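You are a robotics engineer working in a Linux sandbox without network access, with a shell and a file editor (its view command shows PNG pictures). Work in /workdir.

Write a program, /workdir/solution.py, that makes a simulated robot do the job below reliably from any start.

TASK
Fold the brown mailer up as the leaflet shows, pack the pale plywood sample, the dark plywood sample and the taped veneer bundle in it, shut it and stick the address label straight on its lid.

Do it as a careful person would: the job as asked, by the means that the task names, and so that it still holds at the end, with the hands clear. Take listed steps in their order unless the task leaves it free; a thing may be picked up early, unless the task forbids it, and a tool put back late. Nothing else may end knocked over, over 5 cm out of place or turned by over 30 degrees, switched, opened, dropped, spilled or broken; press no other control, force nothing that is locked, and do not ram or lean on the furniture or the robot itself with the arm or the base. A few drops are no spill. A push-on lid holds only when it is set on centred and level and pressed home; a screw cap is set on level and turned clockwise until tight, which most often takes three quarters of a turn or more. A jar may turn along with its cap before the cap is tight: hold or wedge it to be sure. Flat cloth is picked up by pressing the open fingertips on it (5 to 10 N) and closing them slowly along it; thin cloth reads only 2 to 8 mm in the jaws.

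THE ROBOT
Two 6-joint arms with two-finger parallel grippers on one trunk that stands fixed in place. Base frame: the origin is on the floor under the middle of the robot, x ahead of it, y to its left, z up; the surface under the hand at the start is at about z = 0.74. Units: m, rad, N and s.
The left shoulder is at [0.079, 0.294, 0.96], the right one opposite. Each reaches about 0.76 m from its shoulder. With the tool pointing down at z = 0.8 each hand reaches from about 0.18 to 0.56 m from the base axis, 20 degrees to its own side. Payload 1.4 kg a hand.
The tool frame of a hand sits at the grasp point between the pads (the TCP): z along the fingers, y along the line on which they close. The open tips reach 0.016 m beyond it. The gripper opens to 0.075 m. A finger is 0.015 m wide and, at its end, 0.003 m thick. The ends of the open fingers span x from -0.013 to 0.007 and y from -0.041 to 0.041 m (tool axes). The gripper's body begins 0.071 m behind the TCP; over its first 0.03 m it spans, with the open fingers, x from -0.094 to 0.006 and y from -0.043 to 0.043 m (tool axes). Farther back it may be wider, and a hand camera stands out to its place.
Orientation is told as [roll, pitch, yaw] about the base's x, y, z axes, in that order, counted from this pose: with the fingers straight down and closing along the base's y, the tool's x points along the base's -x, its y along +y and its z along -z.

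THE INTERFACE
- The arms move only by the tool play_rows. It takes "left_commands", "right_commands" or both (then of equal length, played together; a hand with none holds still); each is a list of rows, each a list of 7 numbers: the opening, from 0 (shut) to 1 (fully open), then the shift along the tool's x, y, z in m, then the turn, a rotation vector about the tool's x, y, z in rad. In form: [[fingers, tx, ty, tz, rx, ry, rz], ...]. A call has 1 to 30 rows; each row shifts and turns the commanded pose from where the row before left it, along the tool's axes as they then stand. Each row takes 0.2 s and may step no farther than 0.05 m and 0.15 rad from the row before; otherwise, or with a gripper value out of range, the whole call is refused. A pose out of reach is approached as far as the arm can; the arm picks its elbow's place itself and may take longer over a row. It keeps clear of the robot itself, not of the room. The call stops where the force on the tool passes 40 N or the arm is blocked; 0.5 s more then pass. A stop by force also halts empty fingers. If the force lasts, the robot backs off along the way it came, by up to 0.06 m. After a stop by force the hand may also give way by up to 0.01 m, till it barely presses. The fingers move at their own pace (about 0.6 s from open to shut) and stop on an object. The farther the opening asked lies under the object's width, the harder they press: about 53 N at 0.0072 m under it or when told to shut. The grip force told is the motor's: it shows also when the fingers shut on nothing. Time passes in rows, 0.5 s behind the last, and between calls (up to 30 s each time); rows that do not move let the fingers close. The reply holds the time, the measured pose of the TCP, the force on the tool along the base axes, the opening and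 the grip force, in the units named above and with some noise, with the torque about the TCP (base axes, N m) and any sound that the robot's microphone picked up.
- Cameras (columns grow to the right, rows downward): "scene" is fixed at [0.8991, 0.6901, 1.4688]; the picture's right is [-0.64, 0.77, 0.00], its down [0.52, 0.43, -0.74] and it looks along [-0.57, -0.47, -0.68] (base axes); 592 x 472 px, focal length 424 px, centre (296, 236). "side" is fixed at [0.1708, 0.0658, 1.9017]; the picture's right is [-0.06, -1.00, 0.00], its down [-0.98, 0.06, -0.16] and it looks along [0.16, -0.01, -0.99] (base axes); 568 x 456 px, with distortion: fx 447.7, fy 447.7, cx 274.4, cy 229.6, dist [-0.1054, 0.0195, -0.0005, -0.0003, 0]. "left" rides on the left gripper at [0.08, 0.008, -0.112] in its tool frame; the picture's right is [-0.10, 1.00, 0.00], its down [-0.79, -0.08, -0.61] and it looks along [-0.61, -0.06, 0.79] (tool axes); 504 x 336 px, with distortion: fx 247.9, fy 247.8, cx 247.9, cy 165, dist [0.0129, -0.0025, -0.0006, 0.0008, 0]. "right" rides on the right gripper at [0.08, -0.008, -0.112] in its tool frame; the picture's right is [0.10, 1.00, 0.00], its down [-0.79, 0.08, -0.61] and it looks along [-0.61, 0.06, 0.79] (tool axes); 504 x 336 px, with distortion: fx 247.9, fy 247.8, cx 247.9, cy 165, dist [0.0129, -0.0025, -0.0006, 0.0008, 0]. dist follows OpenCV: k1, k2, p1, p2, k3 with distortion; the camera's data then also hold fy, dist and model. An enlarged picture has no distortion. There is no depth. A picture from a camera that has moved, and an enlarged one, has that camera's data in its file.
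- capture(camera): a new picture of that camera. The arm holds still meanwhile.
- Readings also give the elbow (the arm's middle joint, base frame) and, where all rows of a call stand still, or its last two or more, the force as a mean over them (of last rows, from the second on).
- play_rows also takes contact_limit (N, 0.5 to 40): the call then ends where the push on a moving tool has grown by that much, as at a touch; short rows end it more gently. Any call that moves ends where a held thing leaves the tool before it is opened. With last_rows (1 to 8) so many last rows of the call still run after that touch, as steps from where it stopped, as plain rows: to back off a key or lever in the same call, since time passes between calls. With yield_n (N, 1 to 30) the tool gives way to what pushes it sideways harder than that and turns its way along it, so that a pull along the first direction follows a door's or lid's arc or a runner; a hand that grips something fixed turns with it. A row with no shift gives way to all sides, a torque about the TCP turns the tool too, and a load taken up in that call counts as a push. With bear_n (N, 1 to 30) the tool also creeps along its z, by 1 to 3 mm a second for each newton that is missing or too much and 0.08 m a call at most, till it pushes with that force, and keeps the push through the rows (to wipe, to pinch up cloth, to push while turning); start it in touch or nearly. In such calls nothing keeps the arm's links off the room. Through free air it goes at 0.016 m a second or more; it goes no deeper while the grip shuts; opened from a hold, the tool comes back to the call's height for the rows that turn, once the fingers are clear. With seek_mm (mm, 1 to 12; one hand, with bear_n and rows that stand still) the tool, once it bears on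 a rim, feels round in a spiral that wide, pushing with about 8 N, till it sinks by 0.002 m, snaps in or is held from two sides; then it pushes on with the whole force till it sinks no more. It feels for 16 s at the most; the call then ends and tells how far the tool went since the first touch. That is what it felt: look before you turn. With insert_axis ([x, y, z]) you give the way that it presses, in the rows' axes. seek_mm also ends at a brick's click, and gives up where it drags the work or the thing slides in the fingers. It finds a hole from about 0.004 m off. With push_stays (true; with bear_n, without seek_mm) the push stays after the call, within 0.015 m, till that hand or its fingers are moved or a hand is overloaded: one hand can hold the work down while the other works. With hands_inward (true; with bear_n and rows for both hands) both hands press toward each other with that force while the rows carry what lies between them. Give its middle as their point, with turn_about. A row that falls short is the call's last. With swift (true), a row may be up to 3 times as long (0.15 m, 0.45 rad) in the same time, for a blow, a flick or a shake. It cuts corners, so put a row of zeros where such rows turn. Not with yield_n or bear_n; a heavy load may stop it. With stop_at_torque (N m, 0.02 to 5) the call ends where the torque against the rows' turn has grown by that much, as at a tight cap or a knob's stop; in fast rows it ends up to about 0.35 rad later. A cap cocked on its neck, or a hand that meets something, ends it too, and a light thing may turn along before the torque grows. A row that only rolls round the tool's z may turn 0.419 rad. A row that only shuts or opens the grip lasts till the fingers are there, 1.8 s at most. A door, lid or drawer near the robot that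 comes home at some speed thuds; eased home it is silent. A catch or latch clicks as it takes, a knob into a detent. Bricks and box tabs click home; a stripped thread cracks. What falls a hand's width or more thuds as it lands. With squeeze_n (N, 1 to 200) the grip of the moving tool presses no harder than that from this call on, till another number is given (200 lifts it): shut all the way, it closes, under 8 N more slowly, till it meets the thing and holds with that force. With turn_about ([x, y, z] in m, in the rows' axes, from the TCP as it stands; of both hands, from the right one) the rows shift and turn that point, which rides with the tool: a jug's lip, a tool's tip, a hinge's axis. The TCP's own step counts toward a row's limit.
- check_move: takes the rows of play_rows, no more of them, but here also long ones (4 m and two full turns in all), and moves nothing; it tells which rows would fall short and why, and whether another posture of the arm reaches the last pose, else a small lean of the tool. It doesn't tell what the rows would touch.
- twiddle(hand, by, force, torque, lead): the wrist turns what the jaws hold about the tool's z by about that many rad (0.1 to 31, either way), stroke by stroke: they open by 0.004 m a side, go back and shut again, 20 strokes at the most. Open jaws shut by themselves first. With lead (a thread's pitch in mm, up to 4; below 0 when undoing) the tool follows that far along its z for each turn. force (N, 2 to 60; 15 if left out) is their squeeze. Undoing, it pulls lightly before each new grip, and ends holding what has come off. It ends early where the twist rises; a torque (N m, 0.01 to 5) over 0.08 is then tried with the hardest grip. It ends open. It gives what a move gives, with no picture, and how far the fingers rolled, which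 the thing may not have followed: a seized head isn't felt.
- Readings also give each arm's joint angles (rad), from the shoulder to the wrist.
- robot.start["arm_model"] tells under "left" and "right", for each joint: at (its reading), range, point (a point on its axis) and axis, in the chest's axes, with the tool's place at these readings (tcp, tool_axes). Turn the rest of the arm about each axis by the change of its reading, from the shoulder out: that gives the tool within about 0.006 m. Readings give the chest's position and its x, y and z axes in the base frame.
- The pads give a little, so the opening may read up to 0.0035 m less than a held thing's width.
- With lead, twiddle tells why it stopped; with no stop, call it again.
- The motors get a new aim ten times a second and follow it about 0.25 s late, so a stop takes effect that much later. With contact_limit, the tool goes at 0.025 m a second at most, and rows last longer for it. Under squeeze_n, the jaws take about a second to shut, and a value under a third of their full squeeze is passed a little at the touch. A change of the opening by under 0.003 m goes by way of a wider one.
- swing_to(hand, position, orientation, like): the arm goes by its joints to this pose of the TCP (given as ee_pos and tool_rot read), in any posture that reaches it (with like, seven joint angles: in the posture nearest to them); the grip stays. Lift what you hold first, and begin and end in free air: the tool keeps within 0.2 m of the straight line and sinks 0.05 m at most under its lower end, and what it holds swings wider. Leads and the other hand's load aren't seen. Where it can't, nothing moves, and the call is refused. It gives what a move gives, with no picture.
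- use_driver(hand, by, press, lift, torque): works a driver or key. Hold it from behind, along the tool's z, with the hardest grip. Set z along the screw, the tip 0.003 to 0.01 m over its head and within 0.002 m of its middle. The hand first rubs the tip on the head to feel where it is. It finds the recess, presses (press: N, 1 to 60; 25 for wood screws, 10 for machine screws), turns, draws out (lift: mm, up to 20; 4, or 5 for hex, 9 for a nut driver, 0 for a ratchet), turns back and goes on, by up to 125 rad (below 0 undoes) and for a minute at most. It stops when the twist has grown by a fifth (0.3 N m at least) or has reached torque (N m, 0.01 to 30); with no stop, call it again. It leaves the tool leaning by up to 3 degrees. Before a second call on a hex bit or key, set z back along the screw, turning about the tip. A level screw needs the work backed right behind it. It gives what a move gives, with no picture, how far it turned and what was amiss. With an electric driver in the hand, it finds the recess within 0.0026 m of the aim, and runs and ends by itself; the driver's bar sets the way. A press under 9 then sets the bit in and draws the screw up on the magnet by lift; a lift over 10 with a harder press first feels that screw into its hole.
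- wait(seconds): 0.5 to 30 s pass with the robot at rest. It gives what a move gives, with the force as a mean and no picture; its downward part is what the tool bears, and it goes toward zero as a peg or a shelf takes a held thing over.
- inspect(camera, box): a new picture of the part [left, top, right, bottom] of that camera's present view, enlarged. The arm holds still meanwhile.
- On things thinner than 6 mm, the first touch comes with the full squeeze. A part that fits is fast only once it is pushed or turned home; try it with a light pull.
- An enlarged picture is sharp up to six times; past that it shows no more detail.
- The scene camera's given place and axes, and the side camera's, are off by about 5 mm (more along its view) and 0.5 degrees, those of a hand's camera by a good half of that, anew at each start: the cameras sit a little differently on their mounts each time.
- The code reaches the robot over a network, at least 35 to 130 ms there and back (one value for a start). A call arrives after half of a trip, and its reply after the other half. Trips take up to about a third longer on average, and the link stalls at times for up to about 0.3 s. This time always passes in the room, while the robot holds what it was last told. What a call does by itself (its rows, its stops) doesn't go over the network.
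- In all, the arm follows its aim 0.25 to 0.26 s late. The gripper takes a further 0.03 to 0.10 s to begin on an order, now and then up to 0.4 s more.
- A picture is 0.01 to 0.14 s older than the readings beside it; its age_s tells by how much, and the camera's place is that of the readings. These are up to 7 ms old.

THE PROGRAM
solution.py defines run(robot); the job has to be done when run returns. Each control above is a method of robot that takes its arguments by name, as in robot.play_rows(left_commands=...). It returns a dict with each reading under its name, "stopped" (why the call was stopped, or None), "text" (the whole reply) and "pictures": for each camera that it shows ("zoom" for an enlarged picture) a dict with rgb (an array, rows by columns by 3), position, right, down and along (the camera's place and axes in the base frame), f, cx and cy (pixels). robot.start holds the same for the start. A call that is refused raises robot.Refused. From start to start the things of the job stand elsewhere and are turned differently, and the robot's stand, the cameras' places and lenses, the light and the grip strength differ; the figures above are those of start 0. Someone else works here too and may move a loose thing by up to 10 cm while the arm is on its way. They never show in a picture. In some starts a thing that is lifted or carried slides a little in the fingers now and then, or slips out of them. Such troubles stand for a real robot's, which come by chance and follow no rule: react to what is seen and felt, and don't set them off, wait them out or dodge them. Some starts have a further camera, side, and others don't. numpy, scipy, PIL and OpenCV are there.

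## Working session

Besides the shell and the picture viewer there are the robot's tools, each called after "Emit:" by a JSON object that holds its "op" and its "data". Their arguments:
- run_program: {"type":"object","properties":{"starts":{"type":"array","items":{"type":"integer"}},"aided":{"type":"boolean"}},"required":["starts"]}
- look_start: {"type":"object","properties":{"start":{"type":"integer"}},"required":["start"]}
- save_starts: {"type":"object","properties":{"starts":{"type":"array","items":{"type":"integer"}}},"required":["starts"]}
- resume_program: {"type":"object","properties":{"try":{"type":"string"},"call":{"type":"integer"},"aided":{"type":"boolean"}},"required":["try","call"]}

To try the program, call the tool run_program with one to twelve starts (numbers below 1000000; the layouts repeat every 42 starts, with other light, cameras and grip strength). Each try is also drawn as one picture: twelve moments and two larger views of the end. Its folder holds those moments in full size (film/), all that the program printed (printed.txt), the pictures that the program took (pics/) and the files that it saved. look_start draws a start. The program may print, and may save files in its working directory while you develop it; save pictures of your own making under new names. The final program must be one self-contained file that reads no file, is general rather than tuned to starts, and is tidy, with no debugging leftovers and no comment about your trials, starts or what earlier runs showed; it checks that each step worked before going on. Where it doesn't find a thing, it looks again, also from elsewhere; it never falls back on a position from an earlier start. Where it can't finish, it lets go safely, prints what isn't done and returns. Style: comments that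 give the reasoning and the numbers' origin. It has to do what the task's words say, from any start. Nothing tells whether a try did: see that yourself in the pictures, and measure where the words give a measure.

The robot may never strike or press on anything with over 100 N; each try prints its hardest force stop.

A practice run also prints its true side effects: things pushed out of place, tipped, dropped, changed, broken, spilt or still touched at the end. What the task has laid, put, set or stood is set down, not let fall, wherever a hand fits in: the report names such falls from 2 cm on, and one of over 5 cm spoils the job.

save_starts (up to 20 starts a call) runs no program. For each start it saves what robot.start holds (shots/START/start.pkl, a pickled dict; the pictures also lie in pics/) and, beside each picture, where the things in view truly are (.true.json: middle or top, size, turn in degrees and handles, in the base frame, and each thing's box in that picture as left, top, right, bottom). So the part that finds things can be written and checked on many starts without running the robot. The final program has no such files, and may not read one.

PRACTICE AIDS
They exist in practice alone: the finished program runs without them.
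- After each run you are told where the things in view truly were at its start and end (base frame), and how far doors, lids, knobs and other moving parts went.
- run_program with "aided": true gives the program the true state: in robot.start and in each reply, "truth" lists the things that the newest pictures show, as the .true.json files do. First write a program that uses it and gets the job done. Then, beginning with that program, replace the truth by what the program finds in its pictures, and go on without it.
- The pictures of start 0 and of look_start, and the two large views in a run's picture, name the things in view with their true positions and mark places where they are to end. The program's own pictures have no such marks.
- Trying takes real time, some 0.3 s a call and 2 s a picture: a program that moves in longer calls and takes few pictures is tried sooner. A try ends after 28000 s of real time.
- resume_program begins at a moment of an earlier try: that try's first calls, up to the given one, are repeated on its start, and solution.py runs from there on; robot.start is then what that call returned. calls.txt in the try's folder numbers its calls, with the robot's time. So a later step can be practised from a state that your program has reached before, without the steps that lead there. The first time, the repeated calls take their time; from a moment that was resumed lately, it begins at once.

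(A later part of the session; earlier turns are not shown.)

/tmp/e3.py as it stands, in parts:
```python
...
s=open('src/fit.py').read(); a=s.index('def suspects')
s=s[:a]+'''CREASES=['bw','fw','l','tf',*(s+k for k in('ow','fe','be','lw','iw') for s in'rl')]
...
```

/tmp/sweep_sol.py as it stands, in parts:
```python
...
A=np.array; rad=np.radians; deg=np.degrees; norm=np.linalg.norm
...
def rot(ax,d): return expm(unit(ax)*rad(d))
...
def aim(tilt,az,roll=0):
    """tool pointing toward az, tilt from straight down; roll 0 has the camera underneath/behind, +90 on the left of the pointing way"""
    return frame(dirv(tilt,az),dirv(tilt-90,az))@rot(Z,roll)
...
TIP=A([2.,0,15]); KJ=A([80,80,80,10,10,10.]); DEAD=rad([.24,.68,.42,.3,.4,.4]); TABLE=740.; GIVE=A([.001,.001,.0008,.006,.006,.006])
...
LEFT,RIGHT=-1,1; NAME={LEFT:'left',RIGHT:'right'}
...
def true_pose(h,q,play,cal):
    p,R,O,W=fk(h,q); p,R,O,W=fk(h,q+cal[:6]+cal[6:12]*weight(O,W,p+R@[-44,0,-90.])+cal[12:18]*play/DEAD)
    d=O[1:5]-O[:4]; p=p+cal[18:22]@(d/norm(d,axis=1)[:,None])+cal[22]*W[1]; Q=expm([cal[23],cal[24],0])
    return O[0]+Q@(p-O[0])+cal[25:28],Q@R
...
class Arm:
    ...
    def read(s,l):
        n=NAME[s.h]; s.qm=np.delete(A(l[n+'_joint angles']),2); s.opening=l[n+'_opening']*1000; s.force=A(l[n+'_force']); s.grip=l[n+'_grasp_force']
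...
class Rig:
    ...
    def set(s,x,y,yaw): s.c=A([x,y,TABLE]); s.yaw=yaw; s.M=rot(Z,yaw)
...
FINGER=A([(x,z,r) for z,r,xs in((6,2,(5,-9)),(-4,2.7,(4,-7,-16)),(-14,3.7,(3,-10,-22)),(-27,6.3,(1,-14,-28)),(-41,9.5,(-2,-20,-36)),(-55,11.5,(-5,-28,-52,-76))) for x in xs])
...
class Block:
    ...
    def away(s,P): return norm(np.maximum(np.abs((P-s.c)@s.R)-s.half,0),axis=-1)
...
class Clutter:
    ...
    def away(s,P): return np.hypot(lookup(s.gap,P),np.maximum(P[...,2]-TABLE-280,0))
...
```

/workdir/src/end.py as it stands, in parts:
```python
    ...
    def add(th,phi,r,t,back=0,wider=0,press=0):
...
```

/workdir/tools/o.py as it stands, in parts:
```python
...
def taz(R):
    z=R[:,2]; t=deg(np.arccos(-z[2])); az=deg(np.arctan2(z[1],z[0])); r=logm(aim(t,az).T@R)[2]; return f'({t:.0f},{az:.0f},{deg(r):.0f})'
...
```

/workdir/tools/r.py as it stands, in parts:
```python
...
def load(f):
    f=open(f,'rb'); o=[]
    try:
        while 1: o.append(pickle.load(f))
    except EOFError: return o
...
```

```bash
cd /workdir; tools/brief.sh 070 | cut -c1-420; cat /tmp/sweep/{?,??}.txt | grep -B1 -A1 -E "RETRY|FAIL|Error" | cut -c1-100
```

```text
== 070_start277
 cal9/12 cal9/11 [277,232,-40]  q0.79  q0.79  q0.8
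WALL: fw=inf haul [353,194,-123]  fw=4 !slip fw31
WALL: fw=7 fw86 lfe-11 rfe-10 | EARS: rbe=0 rbe84 | EARS: lbe=inf RETRY the arms find no way  | EARS: lbe=inf RETRY the arms find no way  | EARS: lbe=inf RETRY the arms find no way  | EARS: lbe=inf RETRY the arms find no way  FAIL fold the back ears [1, 1, 1, 4] 39
== 070_start278
 cal10/10 cal10/10 [310,-40,-75]  | WALL: fw=inf Tf haul [347,-19,-94]  fw=5 fw27
WALL: fw=inf Tt haul [347,67,-123]  fw=5 fw86 lfe-13 rfe-13
EARS: rbe=2 rbe87 | EARS: lbe=7 carry [345,-12,-106]  lbe=0 lbe88
WALL: lbe=inf RETRY the arms find no way  | WALL: lbe=inf RETRY the arms find no way  | WALL: lbe=inf RETRY the arms find no way  | WALL: lbe=inf RETRY the arms find no way  FAIL raise the back wall [1, 1, 1, 1, 4] 205
== 070_start280
 cal9/10 cal10/10 [444,195,-92]  | WALL: fw=3 fw26 | WALL: fw=17 haul [401,135,-68]  fw=8 fw74 | EARS: lbe=0 lbe80 | EARS: rbe=4 rbe84 | WALL: lbe=12 bw43 | EARS: rfe=0 rfe89 | EARS: lfe=1 lfe85 | SIDES: low=inf carry [426,141,-102]  row=0 [425,152,-102] row25
SIDES: low=1 [427,143,-101] low25 | IN: row=3 !slip !slip !slip !slip !slip !slip riw75 row50 rwt27
IN: row=1 RETRY the fingers are caught on the side wall [429,147,-100] riw82 rwt15
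IN: carry [430,111,-76]  row=3 RETRY the fingers are caught on the side wall lfe72
IN: carry [432,75,-69]  row=3 RETRY the fingers are caught on the side wall rwt24 FAIL roll the sides in [1, 1, 1, 1, 1, 1, 1, 1, 1, 4] 105
== 070_start281
 cal9/10 cal10/10 [258,100,-110]  | WALL: fw=inf Tf Ts rake !FORCE Tt haul !slip RETRY stopped [381,71,-115] 
WALL: haul [339,74,-102]  fw=5 fw28 | WALL: fw=inf haul [419,56,-106]  fw=9 fw85 lfe-9 rfe-8
EARS: rbe=2 rbe87 | EARS: lbe=inf carry [376,62,-100]  lbe=3  | EARS: lbe=3  | EARS: lbe=3  | EARS: lbe=3  FAIL fold the back ears [2, 1, 1, 4] 105
== 070_start282
 cal10/10 cal10/10 [465,8,-22]  | WALL: fw=inf Tf Tf Tf haul [420,126,-106]  fw=0 fw31
WALL: fw=9 fw83 | EARS: lbe=2 [417,118,-107] lbe85 | EARS: rbe=3 rbe85 | WALL: rbe=11 bw43 | EARS: lfe=0 lfe82 | EARS: rfe=1 rfe84 | SIDES: row=0 [408,133,-106] row24 | SIDES: low=1 low28 | IN: low=inf carry [405,90,-100]  row=2 !click bw83 row0
IN: low=2 !click low0 | SAMPL: fir=0 Tf  | SAMPL: sec=0 Ts  | SAMPL: thi=0 Tt  | WINGS: llw=1 llw97 | WINGS: rlw=2 rlw97 | FLAP: tf=3 tf50 | LID: l=4 !slip [395,96,-99] l99 tf80 | LABEL: lab=0 !reach RETRY short !reach  | LABEL: lab=0  END None [1, 1, 1, 1, 1, 1, 1, 1, 1, 1, 1, 1, 1, 1, 1, 1, 1, 1, 2] 90
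== 070_start283
 cal10/10 cal10/10 [429,-101,30]  | WALL: fw=6 Tt haul [344,29,-85]  fw=4 !FORCE fw25
WALL: fw=inf haul RETRY ear slips  | WALL: fw=inf haul [415,-9,-110]  fw=8 fw84 lfe-8 rfe-8
EARS: lbe=3  | EARS: lbe=3  | EARS: lbe=3  | EARS: lbe=3 lbe90 | EARS: rbe=inf carry [408,25,-118]  rbe=2 rbe84
WALL: rbe=5 bw45 | EARS: lfe=0 lfe86 | EARS: rfe=3 rfe83 | SIDES: low=1 low29 | SIDES: row=inf carry [405,30,-105]  row=3 [402,40,-104] row26
IN: low=2 !click bw83 low0 | IN: row=5 !slip !slip riw67 row89 rwt83 | IN: row=3 !click  | SAMPL: sec=0 Ts  | SAMPL: thi=0 Tt  | SAMPL: fir=7 Tf  | WINGS: llw=1 llw100 | WINGS: rlw=2 rlw103 | FLAP: tf=5 tf49 | LID: l=3 !slip [344,42,-101] l23 | LID: l=inf carry !reach RETRY short rlw95 | LID: carry [427,44,-107]  l=2 [452,34,-107] l58
LID: l=inf RETRY the arms find no way  FAIL shut the lid [1, 2, 4, 1, 1, 1, 1, 1, 1, 1, 2, 1, 1, 1, 1, 1, 1, 
== 070_start284
 cal10/10 cal10/10 [338,114,-87]  | WALL: fw=6 Ts !slip RETRY stopped Ts Ts Tf haul [393,72,-100]  fw=1 fw31
WALL: fw=26 haul !slip [391,-7,-70]  fw=7 fw84
EARS: lbe=0 lbe84 | EARS: rbe=9 carry [402,70,-101]  rbe=0 [397,76,-100] rbe86
WALL: rbe=9 bw45 | EARS: lfe=1 lfe88 | EARS: rfe=0 rfe85 | SIDES: row=0 [378,89,-99] row25 | SIDES: low=1 [374,81,-100] low26 | IN: low=inf carry [409,83,-106]  low=2 !click bw83 low0
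IN: row=inf carry [425,44,-106]  row=3 !click row0
SAMPL: fir=0 Tf  | SAMPL: sec=0 Ts  | SAMPL: thi=0 Tt  | WINGS: llw=1 llw99 | WINGS: rlw=1 rlw105 | FLAP: tf=5 tf50 | LID: l=3 !slip [414,34,-104] l99 tf80 | LABEL: lab=0  END None [1, 1, 1, 1, 1, 1, 1, 1, 1, 1, 1, 1, 1, 1, 1, 1, 1, 1, 1] 108
== 070_start285
 cal10/10 cal10/10 [463,4,-111]  | WALL: fw=1 fw32 | WALL: fw=6 fw84 lfe-10 rfe-8 | EARS: rbe=0 rbe89 | EARS: lbe=3 [455,5,-112]  | EARS: lbe=3 [449,0,-113]  | EARS: lbe=3  | EARS: lbe=3  FAIL fold the back ears [1, 1, 1, 4] 55
== 070_start286
 cal10/10 cal10/10 [360,-38,-83]  | WALL: fw=4 !FORCE fw31 | WALL: fw=inf Tt haul RETRY ear slips  | WALL: fw=inf haul [441,62,-108]  fw=7 fw84 lfe-8 rfe-8
EARS: rbe=2 rbe87 | EARS: lbe=3 [439,62,-108] lbe87 | WALL: rbe=10 bw43 | EARS: lfe=0 lfe86 | EARS: rfe=1 rfe84 | SIDES: low=1 low27 | SIDES: row=3 [435,73,-107] row26 | IN: row=6 !click bw84 row0 | IN: low=3 !click low0 | SAMPL: sec=0 Ts Ts Ts  | SAMPL: thi=0 Tt  | SAMPL: fir=3 Tf  | WINGS: rlw=2 rlw101 | WINGS: llw=2 llw100 | FLAP: tf=0 tf45 | LID: l=4 ! stopped in row 3 (right hand): the arm was blocked (ha [509,4
LID: l=5 [567,31,-104]  | LID: l=inf RETRY no hand can slide the mailer 
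LID: RETRY no hand can slide the mailer  FAIL shut the lid [1, 2, 1, 1, 1, 1, 1, 1, 1, 1, 1, 1, 1, 1, 1, 1, 1, 
== 070_start287
 cal10/10 cal10/10 [453,-47,-78]  | WALL: fw=7 Ts Tt Tt !FORCE haul !thud [396,167,-75]  fw=9 Ts haul [419,22,-111]  fw=1 fw31
WALL: fw=6 fw85 lfe-8 rfe-8 | EARS: rbe=0 [417,29,-111] rbe86 | EARS: lbe=2 lbe87 | WALL: rbe=5 bw45 | EARS: lfe=0 lfe86 | EARS: rfe=1 rfe83 | SIDES: low=0 low28 | SIDES: row=2 [418,36,-111] row25 | IN: low=2 !click bw83 low0 | IN: row=inf carry [437,-3,-105]  row=2 !click row0
SAMPL: fir=0 Tf  | SAMPL: sec=0 Ts  | SAMPL: thi=0 Tt  | WINGS: rlw=2 rlw101 | WINGS: llw=3 llw103 | FLAP: tf=0 tf47 | LID: l=4 l99 tf80 | LABEL: lab=0  END None [1, 1, 1, 1, 1, 1, 1, 1, 1, 1, 1, 1, 1, 1, 1, 1, 1, 1, 1] 83
== 070_start288
 cal10/10 cal10/10 [381,95,-104]  | WALL: fw=1 fw33 | WALL: fw=16 Ts Tt haul [417,100,-105]  fw=10 fw84 lfe-8 rfe-8
EARS: lbe=1 lbe89 | EARS: rbe=3 [420,102,-106] rbe85 | WALL: rbe=10 bw45 | EARS: lfe=0 lfe88 | EARS: rfe=0 rfe83 | SIDES: low=2 [413,94,-107] low27 | SIDES: row=4 [409,105,-106] row26 | IN: low=2 !slip !click bw83 low0 | IN: row=inf carry [444,101,-107]  row=3 !click row0
SAMPL: sec=0 Ts  | SAMPL: thi=0 Tt  | SAMPL: fir=2 Tf  | WINGS: rlw=2 rlw104 | WINGS: llw=2 llw98 | FLAP: tf=0 tf45 | LID: l=5 [440,83,-106] l99 tf80 | LABEL: lab=0 !reach RETRY short !reach  | LABEL: lab=0  END None [1, 1, 1, 1, 1, 1, 1, 1, 1, 1, 1, 1, 1, 1, 1, 1, 1, 1, 2] 119
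== 070_start289
 cal10/10 cal10/10 [431,22,-87]  | WALL: fw=6 Tt !slip RETRY stopped Tt haul [410,19,-76]  fw=2 fw30
WALL: fw=6 fw84 | EARS: lbe=0 lbe88 | EARS: rbe=inf carry [425,98,-106]  rbe=0 [423,104,-106] rbe88
WALL: rbe=13 carry [404,26,-76]  lbe=7 bw45 | EARS: rfe=0 rfe88 | EARS: lfe=1 lfe83 | SIDES: low=0 [399,17,-77] low24 | SIDES: row=0 [396,25,-77] row24 | IN: row=3 !click bw84 lbe81 row0 | IN: low=inf carry [438,6,-77]  low=2 !click low0
SAMPL: fir=0 Tf Tf Tf  | SAMPL: sec=0 Ts  | SAMPL: thi=0 Tt  | WINGS: rlw=1 rlw103 | WINGS: llw=1 llw99 | FLAP: tf=5 tf49 | LID: l=2 [426,10,-79] l95 tf80 | LABEL: lab=0  END None [1, 1, 1, 1, 1, 1, 1, 1, 1, 1, 1, 1, 1, 1, 1, 1, 1, 1, 1] 88
start 25 time 249 cpu 10
RETRY the arms find no way
FAIL ['STEP fold the back ears 249.3\n']

start 26 time 359 cpu 59
RETRY the arms find no way
FAIL ['STEP raise the back wall 358.9\n']

--
start 29 time 958 cpu 51
RETRY the arms find no way
FAIL ['STEP shut the lid 957.8\n']
```

```bash
cd /workdir && grep -m1 -A24 "^plan lbe" runs/070_start285/log.txt | cut -c1-170; grep -m1 -A16 "^plan lbe" runs/070_start281/log.txt | cut -c1-170; grep -m1 -A14 "^plan lbe" runs/070_start283/log.txt | cut -c1-170; grep -m1 -A14 "^plan lbe" runs/070_start286/log.txt | cut -c1-170; grep -m1 -A14 "^plan rbe" runs/070_start285/log.txt | cut -c1-170
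```

```text
plan lbe 3.6 left -143.0 hold fw/32,98/30/1 [-0.5 -0.2 -0.9] 3
grab 299.2 R[31 -66 38] d[-1 -1 1] F[1 0 1] o2 box[12 -12 2]0/0 fw=84
handle 301.2 R[31 -55 39] d[-1 2 2] F[2 -1 13] o2 fw=100
lift 303.7 R[35 -67 70] d[2 -3 -2] F[-1 1 -1] o2 box[16 -14 27]0/5 fw=80 tilt=5
in 304.9 L[-175 87 13] d[1 -1 1] F[-1 0 2] box[16 -13 27]0/5 
in 305.9 L[-153 88 5] d[-8 1 -5] F[-2 3 -1] box[27 -16 23]0/6 
lower 308.6 R[38 -60 40] d[7 -4 2] F[3 0 14] o2 box[22 -17 2]-1/0 fw=102 tilt=0
in 309.4 L[-141 90 15] d[1 2 0] F[-1 2 -2] 
lbe29r43x0 310.4 L[-132 90 30] d[3 2 1] F[-1 2 -1] 
lbe52r43x0 311.6 L[-114 85 42] d[6 -3 0] F[0 -1 0] 
lbe78r43x-1 312.9 L[-95 84 44] d[4 -4 -3] F[-1 2 -1] 
lbe103r43x-1 314.2 L[-76 83 38] d[4 -5 -5] F[-2 4 -1] 
lbe129r44x-1 315.4 L[-61 81 21] d[4 -8 -9] F[0 -2 2] 
top 324.0 L[-61 81 21] d[4 -8 -9] F[0 -2 2] R[39 -60 39] d[7 -4 1] F[1 -1 14] o2 
out 326.1 L[-115 90 49] d[-1 2 4] F[1 -2 1] 
ease 329.1 R[37 -67 39] d[4 -5 1] F[0 0 6] o2 box[19 -16 2]0/0 fw=89
   fit rbe 3 [0.4]
   fit rbe 3 [0.5]
   fit rbe 3 [0.4]
   fit rbe 3 [0.5]
ANG 339.2 q0.96 [ 455.    5. -112.] fw=84 rfe=-9 rbe=88 lfe=-10  err[15.3  7.7 -1. ] 
STEP fold the back ears 339.2
cost lbe 3.6
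plan lbe 3.6 left -143.0 hold fw/32,98/30/1 [-0.5 -0.2 -0.9] 3
anchor 351.1 [-0.3 -0.7 -0.1  1.8  0.4 -1.1] [-0.2 -0.6 -0.   0.1  0.4 -0.2] 
plan lbe 3.7 left -143.0 hold fw/32,98/30/1 [-0.5 -0.2 -0.9] 3
grab 615.0 R[32 -63 38] d[0 2 0] F[1 -1 -1] o2 box[4 7 2]0/0 
handle 617.0 R[31 -55 38] d[-1 2 1] F[0 -2 14] o2 fw=100
lift 619.7 R[35 -65 68] d[2 -1 -2] F[0 0 -2] o2 box[6 5 26]0/5 fw=79 tilt=5
in 620.9 L[-177 87 11] d[1 -1 0] F[-1 0 2] 
in 621.9 L[-152 90 9] d[-7 2 -1] F[-3 1 -2] box[18 4 23]-1/5 low=2
lower 624.5 R[32 -57 38] d[1 0 0] F[0 0 12] o2 box[5 5 2]0/0 fw=100 tilt=0
in 625.3 L[-142 88 15] d[0 0 0] F[0 0 -1] 
lbe28r44x0 626.3 L[-132 88 31] d[3 0 2] F[0 1 -2] 
lbe53r43x0 627.6 L[-114 86 45] d[5 -2 2] F[-1 2 -2] 
lbe78r45x-1 628.9 L[-96 84 47] d[4 -4 0] F[-1 1 0] 
lbe101r45x-1 630.2 L[-78 82 38] d[3 -6 -5] F[0 -1 -1] 
lbe126r43x-1 631.4 L[-63 80 22] d[2 -8 -9] F[-1 1 1] 
top 640.1 L[-63 80 22] d[2 -8 -9] F[-1 1 1] R[33 -56 38] d[2 0 0] F[1 -1 14] o2 
out 642.1 L[-116 88 45] d[-2 0 0] F[1 -1 0] 
ease 645.2 R[33 -64 38] d[0 -2 1] F[0 0 3] o2 fw=88
   fit fw 6 [1.5]
plan lbe 3.8 left -143.0 hold fw/32,98/30/1 [-0.5 -0.2 -0.9] 3
grab 477.9 R[31 -64 36] d[-1 1 -1] F[1 0 0] o2 box[7 2 2]0/0 rfe=-8
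handle 479.9 R[31 -53 37] d[-1 3 -1] F[0 -1 11] o2 box[7 2 1]0/0 fw=99
lift 482.3 R[34 -65 71] d[2 0 -1] F[0 0 -2] o2 box[11 2 29]0/5 fw=79 tilt=5
in 483.7 L[-175 87 11] d[0 -1 0] F[0 -2 0] 
in 484.7 L[-152 88 7] d[-7 0 -3] F[-4 3 -2] box[19 1 26]-1/6 
lower 487.4 R[31 -53 37] d[0 3 -1] F[2 -2 12] o2 box[7 2 1]0/0 fw=99 tilt=0
in 488.2 L[-140 88 15] d[2 0 1] F[0 0 0] 
lbe30r42x0 489.4 L[-129 88 32] d[5 0 2] F[-2 4 -2] 
lbe57r42x-1 490.6 L[-112 87 43] d[4 -1 0] F[-1 1 0] box[7 2 2]0/0 
lbe81r43x-1 491.8 L[-91 85 44] d[6 -3 -3] F[-2 3 -2] 
lbe108r43x-1 493.2 L[-73 85 38] d[4 -4 -3] F[0 -1 2] 
lbe131r46x-1 494.4 L[-62 77 15] d[3 -11 -14] F[0 -1 1] 
top 503.0 L[-62 77 15] d[3 -11 -14] F[0 -1 1] R[32 -53 36] d[1 3 -2] F[1 -1 13] o2 
out 505.0 L[-116 89 48] d[-2 1 2] F[1 -2 2] 
plan lbe 3.1 left -143.0 hold fw/32,98/20/1 [-0.3 -0.2 -0.9] 3
grab 466.2 R[30 -63 37] d[-2 2 -1] F[1 -1 1] o2 box[-1 -2 2]0/0 fw=84
handle 468.2 R[30 -53 39] d[-2 4 2] F[3 -2 12] o2 fw=100
lift 470.6 R[35 -64 67] d[2 0 -4] F[0 0 -2] o2 box[4 -2 26]0/5 fw=80 tilt=5
in 471.8 L[-179 88 12] d[0 0 1] F[1 0 2] 
in 472.9 L[-151 90 12] d[-6 2 2] F[0 -1 1] box[7 -1 26]-1/5 lbe=2
lower 475.5 R[35 -55 39] d[4 2 2] F[7 -3 13] o2 box[6 -3 2]-1/0 fw=101 lbe=16 tilt=0
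in 476.4 L[-149 89 15] d[-8 1 0] F[1 -3 1] lbe=19
lbe23r51x0 477.3 L[-145 89 26] d[-6 1 -1] F[-3 3 -2] lbe=31
lbe38r51x0 478.3 L[-129 87 34] d[1 -1 -2] F[-3 5 -2] lbe=49
lbe56r44x0 479.3 L[-114 87 42] d[2 -1 -2] F[-4 5 -2] lbe=69
lbe76r43x0 480.4 L[-98 85 44] d[2 -3 -3] F[-3 6 -1] lbe=90
lbe98r42x0 481.6 L[-80 85 40] d[3 -3 -3] F[-2 3 -1] lbe=115
lbe122r44x-1 482.8 L[-68 85 29] d[0 -3 -4] F[-1 -1 2] lbe=139
lbe143r43x-1 483.5 L[-64 84 24] d[0 -4 -4] F[-2 -1 3] lbe=148
plan rbe 0.0 right 143.0 hold fw/-32,98/0/-1 [ 0.  -0.2 -1. ] 3
grab 245.8 L[-31 -65 39] d[1 0 1] F[1 0 1] o3 box[13 -13 1]0/0 fw=83
handle 247.8 L[-29 -55 39] d[1 0 1] F[0 -3 12] o3 fw=100
lift 250.3 L[-34 -66 68] d[-1 -1 -3] F[0 1 -2] o3 box[10 -14 25]0/5 fw=80 tilt=5
in 251.5 R[176 87 10] d[-1 -2 -1] F[0 0 0] box[10 -14 26]0/5 
in 252.5 R[146 88 10] d[1 0 -1] F[1 -1 0] box[7 -14 26]1/5 
lower 255.2 L[-32 -56 39] d[-2 -1 1] F[-1 -3 12] o3 box[7 -13 2]1/0 fw=101 rbe=15 tilt=0
in 256.0 R[144 88 11] d[4 0 -6] F[2 2 -1] rbe=19
rbe19r45x0 256.8 R[137 88 23] d[0 0 0] F[1 1 -1] rbe=33
rbe38r43x0 257.8 R[126 87 34] d[-2 -1 -2] F[1 1 -2] rbe=50
rbe57r42x0 258.8 R[112 86 42] d[-2 -2 -2] F[1 -1 -2] rbe=72
rbe78r42x0 260.1 R[96 85 45] d[-2 -3 -2] F[1 -1 0] rbe=93
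rbe99r44x-1 261.3 R[79 85 41] d[-2 -3 -2] F[2 -2 1] rbe=116
rbe121r44x-1 262.5 R[66 86 30] d[-2 -2 -3] F[2 -1 2] rbe=140
rbe143r44x-1 263.4 R[63 86 24] d[-1 -2 -4] F[2 -1 3] rbe=151
```

```bash
cd /workdir && cat > /tmp/u.py <<'E'
exec(open('/workdir/tools/r.py').read())
for d in sorted(glob.glob('/workdir/runs/0[67][089]_*/rec.pkl')):
    try: r=load(d)
    except Exception: continue
    seen=set()
    for i,e in enumerate(r):
        if e[0]=='lift' and r[i+1][0]=='in' and any(x[0][1:3]=='be' for x in r[i:i+12]):
            j=next(k for k in range(i,i+12) if r[k][0]=='lower'); n=next(x[0][:3] for x in r[i:i+12] if x[0][1:3]=='be'); h=LEFT if n[0]=='l' else RIGHT
            if n in seen: continue
            seen.add(n); s=r[j-1][1]; M=rot(Z,s['box'][2]); a=s[h]; p,R=true_pose(h,a['q'],a['play'],a['cal']); R=M.T@R
            f=np.vstack([np.c_[FINGER[:,0],k*FINGER[:,2],FINGER[:,1]] for k in(1,-1)]); P=(f-TIP)@R.T; rr=np.tile(FINGER[:,2],2); back=h*P[:,0]
            slope=deg(np.arctan2(P[:,2]+rr,back-rr+3))[np.tile(FINGER[:,1],2)>-30]
            bx=lambda k:(M.T@(A(r[k][1]['th']['brown mailer']['centre'])*1000-[*s['box'][:2],740])) if 'brown mailer' in r[k][1]['th'] else 0*Z
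            print(d[14:26],n,taz(R),f'slope {slope.max():.0f} shove {-h*(bx(j-1)-bx(i))[0]:.0f} z{bx(i)[2]:.0f} after',round(r[j][1]['ang'][n]),round(r[j+2][1]['ang'][n]))
E
python3 /tmp/u.py | sort -k5 -n | awk '{print $2,$3,$5,$7,$8,$10,$11}' | paste - - - | column -t
```

```text
bash: column: command not found
```

```bash
cd /workdir && python3 /tmp/u.py | sort -k5 -n | awk '{print substr($1,10),$2,$3,$5,$7,$8,$10,$11}' | paste - - - 
```

```text
260 lbe (60,-0,-90) 48 2 z30 16 34	263 lbe (60,-0,-90) 48 1 z29 15 36	266 rbe (60,180,90) 48 3 z28 15 39
272 lbe (60,-0,-90) 48 4 z26 16 42	272 rbe (60,180,90) 48 1 z30 15 38	280 lbe (60,-0,-90) 48 3 z25 16 40
284 lbe (60,0,-90) 48 2 z29 15 38	285 rbe (60,180,90) 48 3 z25 15 33	289 lbe (60,-0,-90) 48 0 z31 16 37
33/ rbe (60,166,90) 50 -0 z28 15 46	253 rbe (60,166,90) 50 2 z31 16 40	278 lbe (60,14,-90) 50 1 z30 18 39
256 rbe (60,166,75) 51 2 z31 15 31	258 rbe (60,166,75) 51 3 z30 15 31	259 rbe (60,166,75) 51 4 z30 15 32
262 rbe (60,166,75) 51 4 z29 14 35	268 lbe (60,14,-75) 51 1 z24 14 36	269 rbe (60,166,75) 51 4 z26 11 11
273 lbe (60,14,-75) 51 4 z28 16 38	276 rbe (60,166,75) 51 4 z29 15 32	279 rbe (60,166,75) 51 1 z30 14 35
277 rbe (60,-166,-75) 51 1 z30 16 36	284 rbe (60,166,75) 51 2 z28 16 34	287 rbe (60,166,75) 51 1 z29 15 34
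289 rbe (60,166,75) 51 2 z29 15 38	253 lbe (60,28,-75) 52 3 z25 16 29	254 rbe (60,152,75) 52 2 z28 18 36
275 lbe (60,28,-75) 52 2 z25 17 32	276 lbe (60,28,-75) 52 1 z28 16 28	283 rbe (60,152,75) 52 0 z28 15 43
288 lbe (60,28,-75) 52 3 z26 19 43	256 lbe (60,28,-90) 56 1 z25 14 33	258 lbe (60,28,-90) 56 4 z26 14 29
268 rbe (60,152,90) 56 3 z30 14 26	269 lbe (60,28,-90) 56 3 z25 14 24	271 lbe (60,28,-90) 56 3 z26 16 28
271 rbe (60,152,90) 56 3 z28 18 39	275 rbe (60,152,90) 56 1 z29 16 40	279 lbe (60,28,-90) 56 5 z26 14 27
282 lbe (60,28,-90) 56 4 z24 15 28	286 lbe (60,28,-90) 56 3 z26 16 31	287 lbe (60,28,-90) 56 2 z27 17 31
254 lbe (60,41,-60) 58 3 z25 13 33	267 lbe (60,41,-60) 58 4 z26 15 34	282 rbe (60,138,60) 58 4 z30 13 24
257 lbe (48,-0,-90) 59 3 z28 18 41	274 rbe (48,164,75) 60 4 z29 14 26	281 rbe (48,-164,105) 60 4 z31 18 24
41/ rbe (48,164,90) 61 3 z28 17 48	266 lbe (60,41,-90) 64 10 z29 1 1	281 lbe (60,41,-90) 64 11 z26 1 1
283 lbe (60,41,-90) 64 8 z29 1 1	285 lbe (60,41,-90) 64 10 z27 0 1	267 rbe (48,147,75) 65 3 z31 17 31
273 rbe (48,147,75) 65 -0 z28 16 34	280 rbe (48,147,60) 65 6 z29 16 27	265 rbe (48,148,90) 68 4 z31 18 35
257 rbe (48,-147,-45) 72 2 z30 12 23	278 rbe (48,-164,90) 72 3 z30 14 30	286 rbe (48,147,45) 72 5 z29 15 22
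252 lbe (48,49,-90) 77 3 z26 15 35	252 rbe (36,160,60) 77 5 z29 11 19	259 lbe (48,49,-90) 77 5 z26 18 39
260 rbe (48,131,90) 77 3 z26 15 33	262 lbe (48,49,-90) 77 0 z26 16 36	263 rbe (36,160,60) 77 4 z28 14 32
264 rbe (48,164,45) 77 7 z28 15 22	265 lbe (48,49,-90) 77 4 z28 18 36	274 lbe (48,49,-90) 77 3 z24 14 38
37/ rbe (48,131,30) 78 28 z30 0 0	288 rbe (36,160,45) 86 4 z31 14 26	264 lbe (6,90,-90) 100 4 z27 15 28
```

```bash
cd /workdir && cat > /tmp/u.py <<'E'
exec(open('/workdir/tools/r.py').read())
SH=np.vstack([np.c_[FINGER[:,0],k*FINGER[:,2],FINGER[:,1],FINGER[:,2]] for k in(1,-1)])
for t in [(60,0,-90),(60,14,-75),(60,28,-75),(60,28,-90),(60,41,-60),(60,41,-75),(60,41,-90),(48,49,-90),(48,33,-75),(48,49,-30),(48,33,-45),(36,20,-45),(48,16,-90)]:
    R=aim(*t); o=[]
    for y in(88,94):
        P=A([-145,y,11])+(SH[:,:3]-TIP)@R.T; o.append((Block([-170,0,12],0,[66,63,12]).away(P)-SH[:,3]).min().round(1))
    print(t,o)
E
python3 /tmp/u.py; grep -A48 -m1 "plan close" runs/070_start283/log.txt | cut -c1-160 | grep -v "^   fit"| head -36;  grep -A48 -m1 "plan close" runs/070_start286/log.txt | cut -c1-160 | grep -v "^   fit" | head -30
```

```text
(60, 0, -90) [np.float64(19.8), np.float64(25.8)]
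(60, 14, -75) [np.float64(10.6), np.float64(16.2)]
(60, 28, -75) [np.float64(0.4), np.float64(4.8)]
(60, 28, -90) [np.float64(-1.9), np.float64(2.0)]
(60, 41, -60) [np.float64(-1.8), np.float64(0.7)]
(60, 41, -75) [np.float64(-3.1), np.float64(-1.4)]
(60, 41, -90) [np.float64(-3.8), np.float64(-2.7)]
(48, 49, -90) [np.float64(3.5), np.float64(5.2)]
(48, 33, -75) [np.float64(7.2), np.float64(11.4)]
(48, 49, -30) [np.float64(6.2), np.float64(10.5)]
(48, 33, -45) [np.float64(9.9), np.float64(14.7)]
(36, 20, -45) [np.float64(15.7), np.float64(21.6)]
(48, 16, -90) [np.float64(13.0), np.float64(18.2)]
plan close 3.3 right [  0.   68.9 174.9] [-0.5  0.  -0.9] [55, 55, 59, 60, 54, 47, 47, 47, 47, 47, 47, 47, 47, 52, 75, 75, 75, 75, 75]
at 1549.9 R[4 104 227] d[0 0 2] F[0 0 1] o56 box[5 0 1]0/0 
close0 1551.1 R[3 90 205] d[3 -5 -3] F[-2 4 3] o60 l=6 tf=67
close0 1551.9 R[3 90 206] d[3 -5 -3] F[0 1 0] o60 
close0 1552.7 R[3 91 206] d[3 -4 -2] F[2 0 0] o60 
close1 1553.9 R[3 82 187] d[3 -1 -4] F[2 -1 2] o60 l=9 tf=89
close1 1554.7 R[3 81 187] d[3 -2 -5] F[2 -1 1] o60 
close1 1555.5 R[3 81 187] d[3 -2 -4] F[1 0 1] o60 
close2 1557.3 R[3 79 175] d[3 10 0] F[0 1 4] o54 tf=110
close2 1558.1 R[2 78 176] d[2 9 1] F[-1 3 3] o54 
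close2 1558.9 R[0 75 175] d[0 6 0] F[0 1 3] o54 
close3 1560.7 R[-2 51 162] d[-2 -2 0] F[1 -1 2] o46 box[3 -28 1]-1/0 l=1 tf=59
   !! stopped in row 1 (right hand): the held thing left the tool; the commanded pose is now the measured one
anchor 1562.3 [0. 0. 0. 0. 0. 0.] [0.1 0.  0.  0.  0.  0. ] 
anchor 1563.1 [0. 0. 0. 0. 0. 0.] [-0.1  0.   0.  -0.1  0.   0. ] 
close3 1563.1 R[-3 28 162] d[0 1 0] F[1 -1 -1] o47 tf=55
   q [ 38.  34.  77.  46.  69. -32.]
close3 1564.2 R[4 46 146] d[5 -6 -16] F[-1 0 1] o47 
close3 1565.0 R[5 47 144] d[5 -6 -17] F[1 -1 0] o47 
close4 1566.4 R[6 41 137] d[5 6 -9] F[-3 4 4] o47 l=6 tf=64
close5 1567.6 R[5 28 137] d[5 11 0] F[-3 2 4] o48 box[3 -29 2]-1/0 bw=86 l=15 tf=68
close5 1568.4 R[5 26 137] d[5 9 -1] F[-1 3 5] o48 
close5 1569.2 R[5 26 136] d[5 9 -1] F[0 1 4] o48 box[3 -29 1]-1/0 
close6 1570.5 R[5 11 132] d[5 6 4] F[1 2 5] o48 box[3 -29 1]0/0 l=27
close6 1571.4 R[4 10 132] d[4 5 5] F[1 1 9] o48 
close6 1572.2 R[4 10 132] d[4 5 4] F[2 -1 9] o48 
close7 1573.7 R[2 -1 126] d[2 3 7] F[6 -1 10] o48 box[1 -29 1]0/0 l=36 tf=66
close7 1574.6 R[0 -1 126] d[0 3 7] F[4 -3 10] o48 box[0 -29 2]0/0 
close7 1575.4 R[0 -1 126] d[0 3 8] F[5 -3 10] o48 box[0 -29 1]0/0 
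close8 1576.4 R[-4 -6 120] d[-4 3 10] F[4 -2 10] o48 box[-4 -27 1]1/0 l=45
close8 1577.2 R[-4 -6 120] d[-4 4 11] F[3 -2 11] o48 box[-4 -27 2]1/0 
close8 1578.0 R[-4 -7 119] d[-4 3 10] F[2 -2 10] o49 box[-4 -27 1]1/0 
close9 1579.5 R[-5 -12 115] d[-5 3 12] F[1 -2 10] o48 l=50
close9 1580.3 R[-4 -11 115] d[-4 3 12] F[1 -1 10] o48 
close9 1581.2 R[-4 -11 115] d[-4 3 12] F[1 0 10] o48 
close10 1582.6 R[-5 -3 124] d[-5 10 23] F[2 0 12] o49 l=39 tf=63
plan close 4.5 right [  0.   71.7 183.9] [-0.6  0.1 -0.8] [54, 54, 60, 62, 55, 47, 47, 47, 47, 47, 47, 47, 47, 52, 75, 75, 75, 75, 75]
at 1211.7 R[7 106 233] d[1 0 -1] F[4 -4 -2] o54 box[0 -3 1]-1/0 
close0 1213.4 R[3 97 213] d[3 -3 -5] F[-1 2 2] o61 l=10 tf=57
close1 1215.1 R[4 86 198] d[4 -1 -3] F[-2 2 4] o61 l=21 tf=62
close2 1216.7 R[4 76 193] d[4 5 9] F[1 0 9] o55 tf=75
close2 1217.5 R[4 73 191] d[4 2 7] F[3 0 7] o55 l=24
close2 1218.2 R[3 71 191] d[3 0 7] F[1 -1 7] o55 box[-1 -3 1]-1/0 tf=78
close3 1219.9 R[-2 33 157] d[-2 -21 -12] F[1 -2 4] o47 box[-3 8 1]-2/0 l=50 tf=62
close3 1220.8 R[-1 41 159] d[-1 -13 -10] F[4 -4 2] o47 box[-3 15 1]-2/0 tf=60
close3 1221.5 R[-1 49 163] d[-1 -5 -6] F[2 -3 2] o47 box[-4 21 1]-2/0 l=48
close4 1223.1 R[-2 43 152] d[-2 12 0] F[-3 1 3] o47 box[-5 31 1]-4/0 l=57
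close4 1223.9 R[-2 41 151] d[-2 10 -2] F[1 -2 1] o47 tf=56
close4 1224.7 R[2 40 147] d[2 9 -6] F[-1 1 2] o47 box[-3 32 1]-4/0 l=60
close5 1225.8 R[10 18 127] d[10 5 -16] F[-2 1 1] o47 box[2 33 1]-3/0 l=72
close6 1227.0 R[11 8 122] d[11 8 -11] F[1 0 2] o47 l=77
close7 1228.0 R[11 -1 111] d[11 8 -12] F[-1 1 2] o47 l=82
close8 1229.0 R[11 -8 105] d[11 8 -8] F[0 -1 2] o47 l=86
close8 1229.7 R[11 -7 105] d[11 8 -8] F[2 -1 1] o47 
close8 1230.5 R[11 -7 105] d[11 8 -8] F[1 0 2] o47 
close9 1231.4 R[7 -13 101] d[7 7 -5] F[1 0 2] o47 
close10 1232.8 R[-1 -22 92] d[0 -9 -11] F[0 0 0] o47 box[2 34 1]-3/0 l=82 tf=50
close10 1233.6 R[-2 -20 94] d[-2 -9 -8] F[0 -1 0] o47 box[2 35 1]-3/0 
close10 1234.6 R[-3 -16 100] d[-3 -5 -3] F[-1 -1 -1] o47 box[1 38 1]-4/0 l=78
close11 1236.5 R[-3 -11 102] d[-3 -1 0] F[-1 -1 0] o52 box[0 43 1]-4/0 
close11 1237.2 R[-3 -11 102] d[-3 0 0] F[0 -1 0] o52 
close11 1238.0 R[-4 -11 103] d[-4 0 1] F[-2 -1 0] o52 box[0 44 1]-4/0 
close12 1239.0 R[-1 -5 104] d[-2 3 6] F[0 0 2] o74 box[0 51 1]-4/0 l=76
close12 1239.8 R[-1 -5 103] d[-1 4 5] F[-2 0 1] o74 
close12 1240.5 R[0 -7 102] d[0 2 3] F[0 1 1] o74 
close13 1241.5 R[1 -8 91] d[2 1 -1] F[-1 0 1] o74 l=82
```

```bash
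cd /workdir && for d in runs/069_* runs/070_*; do grep -q "plan close" $d/log.txt || continue; echo "== $d" $(awk '/^ANG/{a=$0} /plan close/{print a; print $3,$4,$8,$9,$10,$11; exit}' $d/log.txt | sed 's/ANG [0-9.]* //; s/rlw=[0-9]*//; s/llw=[0-9]*//; s/fw=[0-9]*//'); awk '/plan close/{n++} n==1&&/^(at|close[0-4]) /{split($0,w," "); k=$1; if(k!=p&&p!="")print line, ch; if(k!=p)ch=""; p=k; match($0,/[RL]\[.*o[0-9]+/); line=k" "substr($0,RSTART,RLENGTH); ch=ch substr($0,RSTART+RLENGTH)} n==1&&/left the tool/{ch=ch" SLIP"} n==1&&/^close5/{print line,ch; exit}' $d/log.txt | sed 's/ F\[[^]]*\]//; s/  */ /g' | tr '\n' '|' ; echo; done
```

```text
== runs/069_start254 q0.94 [ 422. 82. -102.] bw=83 tf=48 err[ 3.3 -10.4 0. ] 4.5 right 176.1] [-0.6 0. -0.8]
at R[5 106 221] d[0 -1 -4] o55 box[-9 -5 1]0/0 |close0 R[2 95 204] d[2 -4 -5] o60 l=10 tf=61 |close1 R[1 83 189] d[1 -3 -4] o60 l=15 tf=79|close2 R[2 76 179] d[2 4 3] o54 tf=98 |close3 R[5 48 153] d[5 -7 -10] o47 box[-9 -6 1]0/0 l=21 tf=115 box[-8 -6 1]0/0 |close4 R[5 36 142] d[5 2 -5] o49 box[-9 -4 1]0/0 l=31 |
== runs/069_start267 q0.94 [399. 91. -99.] bw=83 tf=50 err[6.9 6.6 0.1] 3.5 right 176.1] [-0.6 0. -0.8]
at R[5 108 227] d[0 1 2] o57 box[8 -6 1]0/0 |close0 R[3 96 204] d[3 -3 -4] o60 l=8 tf=63|close1 R[3 82 188] d[3 -4 -5] o61 l=14 tf=82 |close2 R[4 78 175] d[4 6 -1] o55 tf=107 |close3 R[1 51 158] d[1 -4 -2] o47 l=17 tf=115 |close4 R[1 35 142] d[1 0 -2] o49 box[7 -5 1]0/0 l=32|
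== runs/069_start269 q0.95 [ 407. 72. -105.] bw=84 tf=51 err[ 6.4 -3.4 0.5] 3.4 right 175.9] [-0.6 0. -0.8]
at R[7 103 222] d[2 -3 -2] o57 box[-2 -7 1]0/0 |close0 R[1 94 206] d[1 -4 -3] o60 l=8 tf=63|close1 R[1 82 189] d[1 -3 -3] o60 l=13 tf=83|close2 R[2 76 175] d[2 5 -1] o55 tf=106 |close3 R[2 50 157] d[2 -5 -3] o48 l=21 tf=115 |close4 R[2 35 142] d[2 1 -2] o52 box[-2 -6 1]0/0 l=33|
== runs/069_start271 q0.89 [ 430. 226. -105.] bw=85 tf=46 err[ 7.4 1.6 -0.2] 4.0 left 180.8] [ 0.3 0.1
at L[-4 103 234] d[-2 0 1] o54 box[3 -7 1]0/0 |close0 L[-2 87 213] d[-2 -5 -2] o59 l=10 tf=63 |close1 L[-1 78 195] d[-1 -2 -4] o59 l=12 tf=86 |close2 L[-2 73 183] d[-2 7 2] o53 l=10 tf=107 |close3 L[1 44 160] d[1 -6 -4] o43 l=22 tf=110 tf=112|close4 L[0 32 151] d[0 1 2] o44 l=32 tf=115|
== runs/069_start272 q0.94 [427. 131. -74.] bw=84 tf=47 err[-1.3 -1.9 0. ] 2.8 left 174.8] [ 0.5 0.
at L[-3 109 226] d[0 2 -1] o55 box[-1 2 1]0/0 |close0 L[-3 91 203] d[-3 -3 -4] o60 l=10 tf=61|close1 L[-3 79 188] d[-3 -3 -4] o60 l=14 tf=81|close2 L[-3 73 174] d[-3 4 0] o54 tf=104 |close3 L[-2 47 155] d[-2 -6 -7] o44 l=24 tf=112 tf=114|close4 L[-1 37 147] d[-1 4 0] o47 l=28 SLIP|
== runs/069_start273 q0.94 [437. 4. -73.] bw=84 tf=52 err[ 8.6 -10.8 -0.1] 2.8 left 182.6] [ 0.5 0.1
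at L[-5 106 231] d[-1 0 -1] o58 box[-13 -5 1]0/0 |close0 L[-2 95 213] d[-2 -2 -3] o60 l=7 tf=64|close1 L[-2 81 196] d[-2 -3 -4] o61 l=12 tf=87 |close2 L[-3 75 184] d[-3 6 1] o53 tf=106 |close3 L[-2 42 156] d[-2 -11 -10] o46 l=26 tf=115 |close4 L[-3 33 149] d[-3 1 -1] o46 box[-13 -4 1]0/0 l=32 SLIP|
== runs/069_start274 q0.92 [426. 14. -74.] bw=84 tf=52 err[ 5.7 -13.5 -0.4] 2.0 left 175.1] [ 0.5 0.
at L[-3 111 223] d[1 2 -1] o57 box[-14 -2 1]0/0 |close0 L[-2 97 206] d[-2 1 -2] o59 l=7 tf=62|close1 L[-2 81 189] d[-2 -3 -2] o60 l=14 tf=83 |close2 L[-2 73 174] d[-2 4 -1] o54 tf=106 |close3 L[-1 51 159] d[-1 -2 -3] o47 l=16 tf=115 |close4 L[-3 32 140] d[-3 -1 -6] o47 box[-15 0 1]0/0 l=35|
== runs/069_start275 q0.93 [ 424. 77. -106.] bw=84 tf=50 err[ 7.3 0.2 -0.2] 3.4 right 175.6] [-0.6 0. -0.8]
at R[6 110 226] d[1 -1 1] o56 box[2 -7 1]0/0 |close0 R[2 92 202] d[2 -4 -5] o60 l=8 tf=65|close1 R[3 80 186] d[3 -4 -6] o61 l=14 tf=84 |close2 R[3 77 175] d[3 7 0] o55 l=10 tf=105 |close3 R[1 51 158] d[1 -3 -2] o47 l=16 tf=113 tf=115|close4 R[2 34 143] d[2 -1 -1] o48 box[3 -7 1]0/0 l=32|
== runs/069_start276 q0.92 [ 427. -1. -103.] bw=84 tf=47 err[ 6.3 -6.5 0.4] llw-5 3.0 right 182.4] [-0.5 0.1 -0.9]
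at R[5 106 234] d[1 0 0] o55 |close0 R[3 92 212] d[3 -3 -5] o59 l=9 tf=64|close1 R[3 80 194] d[3 -3 -6] o60 l=13 tf=86 |close2 R[3 74 184] d[3 6 1] o53 l=11 tf=102 tf=104|close3 R[3 39 157] d[3 -12 -11] o46 l=29 tf=109 |close4 R[3 35 147] d[3 5 -5] o43 box[-5 2 1]1/0 l=37 tf=113 |
== runs/069_start279 q0.93 [ 426. -25. -107.] bw=85 tf=52 err[-2.5 -8.1 -0.3] 2.1 right 174.3] [-0.5 0. -0.9]
at R[4 103 223] d[0 0 -2] o57 box[-8 0 1]0/0 |close0 R[3 88 205] d[3 -3 -3] o59 l=8 tf=65 |close1 R[3 76 186] d[3 -4 -5] o60 l=12 tf=87 |close2 R[2 72 173] d[2 5 -2] o54 tf=110 |close3 R[0 50 157] d[0 -3 -2] o47 l=16 tf=115 |close4 R[-2 33 143] d[-2 -1 0] o47 box[-9 2 1]0/0 l=32|
== runs/070_start282 q0.93 [401. 91. -99.] bw=84 tf=50 err[ 3.7 -2.5 0.6] 4.2 left 181.2] [ 0.3 0.1
at L[-2 105 231] d[0 -1 -2] o57 box[-2 -4 1]-1/0 |close0 L[-1 91 213] d[-1 -4 -2] o59 l=7 tf=69 |close1 L[-2 79 194] d[-2 -3 -4] o59 l=10 tf=90 |close2 L[-2 73 181] d[-2 6 0] o52 tf=110 |close3 L[-1 45 163] d[-1 -6 -3] o47 l=21 |close4 L[-1 33 149] d[-1 2 0] o47 l=31 tf=116|
== runs/070_start283 q0.93 [ 391. 41. -103.] bw=84 tf=49 err[ 1. 5.2 -0. ] llw-4 3.3 right 174.9] [-0.5 0. -0.9]
at R[4 104 227] d[0 0 2] o56 box[5 0 1]0/0 |close0 R[3 91 206] d[3 -4 -2] o60 l=6 tf=67 |close1 R[3 81 187] d[3 -2 -4] o60 l=9 tf=89 |close2 R[0 75 175] d[0 6 0] o54 tf=110 |close3 R[5 47 144] d[5 -6 -17] o47 box[3 -28 1]-1/0 l=1 tf=59 SLIP tf=55 |close4 R[6 41 137] d[5 6 -9] o47 l=6 tf=64|
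== runs/070_start284 q0.92 [ 416. 45. -104.] bw=84 tf=50 err[ 2.7 -4.6 -0. ] 3.4 right 175.7] [-0.6 0. -0.8]
at R[5 105 222] d[0 -2 -3] o56 box[-4 -4 1]0/0 |close0 R[3 92 205] d[3 -4 -3] o60 l=9 tf=63|close1 R[3 81 187] d[3 -3 -6] o61 l=13 tf=84 |close2 R[3 77 176] d[3 7 1] o55 tf=105 |close3 R[0 53 163] d[0 -1 0] o47 l=17 tf=110 |close4 R[-2 35 149] d[-2 2 1] o47 l=30 tf=112|
== runs/070_start286 q0.93 [ 434. 73. -106.] bw=83 l=2 tf=45 err[ 2.5 -0.5 0.5] 4.5 right 183.9] [-0.6 0.1 -0.8]
at R[7 106 233] d[1 0 -1] o54 box[0 -3 1]-1/0 |close0 R[3 97 213] d[3 -3 -5] o61 l=10 tf=57|close1 R[4 86 198] d[4 -1 -3] o61 l=21 tf=62|close2 R[3 71 191] d[3 0 7] o55 tf=75 l=24 box[-1 -3 1]-1/0 tf=78|close3 R[-1 49 163] d[-1 -5 -6] o47 box[-3 8 1]-2/0 l=50 tf=62 box[-3 15 1]-2/0 tf=60 box[-4 21 1]-2/0 l=48|close4 R[2 40 147] d[2 9 -6] o47 box[-5 31 1]-4/0 l=57 tf=56 box[-3 32 1]-4/0 l=60|
== runs/070_start287 q0.93 [ 440. -5. -105.] bw=84 tf=47 err[-2.9 4.8 0.4] 4.2 right 182.7] [-0.5 0.1 -0.9]
at R[39 108 233] d[0 1 -2] o55 box[4 4 1]0/0 |close0 R[37 94 213] d[2 -2 -3] o60 l=11 tf=57|close1 R[37 81 197] d[2 -4 -3] o60 l=15 tf=79|close2 R[38 73 183] d[3 4 1] o53 tf=104 |close3 R[38 42 155] d[3 -10 -12] o47 box[3 4 1]0/0 l=27 tf=110 l=25 tf=113|close4 R[37 34 153] d[2 4 2] o48 l=29 tf=115|
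== runs/070_start288 q0.94 [ 441. 100. -107.] bw=83 tf=45 err[ 9.8 -3.6 -0.7] 5.3 right 176.1] [-0.6 0. -0.8]
at R[39 108 231] d[-1 0 4] o53 box[-1 -10 1]1/0 |close0 R[35 97 205] d[0 -2 -4] o60 l=11 tf=57 |close1 R[37 88 193] d[2 2 0] o60 l=16 tf=66|close2 R[37 75 183] d[2 3 7] o54 tf=85 tf=88 l=19|close3 R[34 45 155] d[-1 -10 -9] o47 l=25 tf=105 tf=108 |close4 R[34 38 148] d[-1 4 1] o47 l=28 tf=115 |
== runs/070_start289 q0.92 [433. 4. -79.] bw=84 tf=49 err[-0.8 -0.7 -0.2] 2.9 left 182.4] [ 0.5 0.1
at L[-5 107 233] d[-1 0 0] o56 box[-1 1 1]0/0 |close0 L[-3 92 210] d[-3 -3 -5] o60 l=9 tf=65|close1 L[-3 79 194] d[-3 -4 -6] o60 l=14 tf=84 |close2 L[-3 75 184] d[-3 6 2] o54 l=12 tf=103 |close3 L[0 49 164] d[0 -3 -3] o47 l=18 tf=111 |close4 L[0 33 152] d[0 3 1] o47 l=29 tf=115|
```

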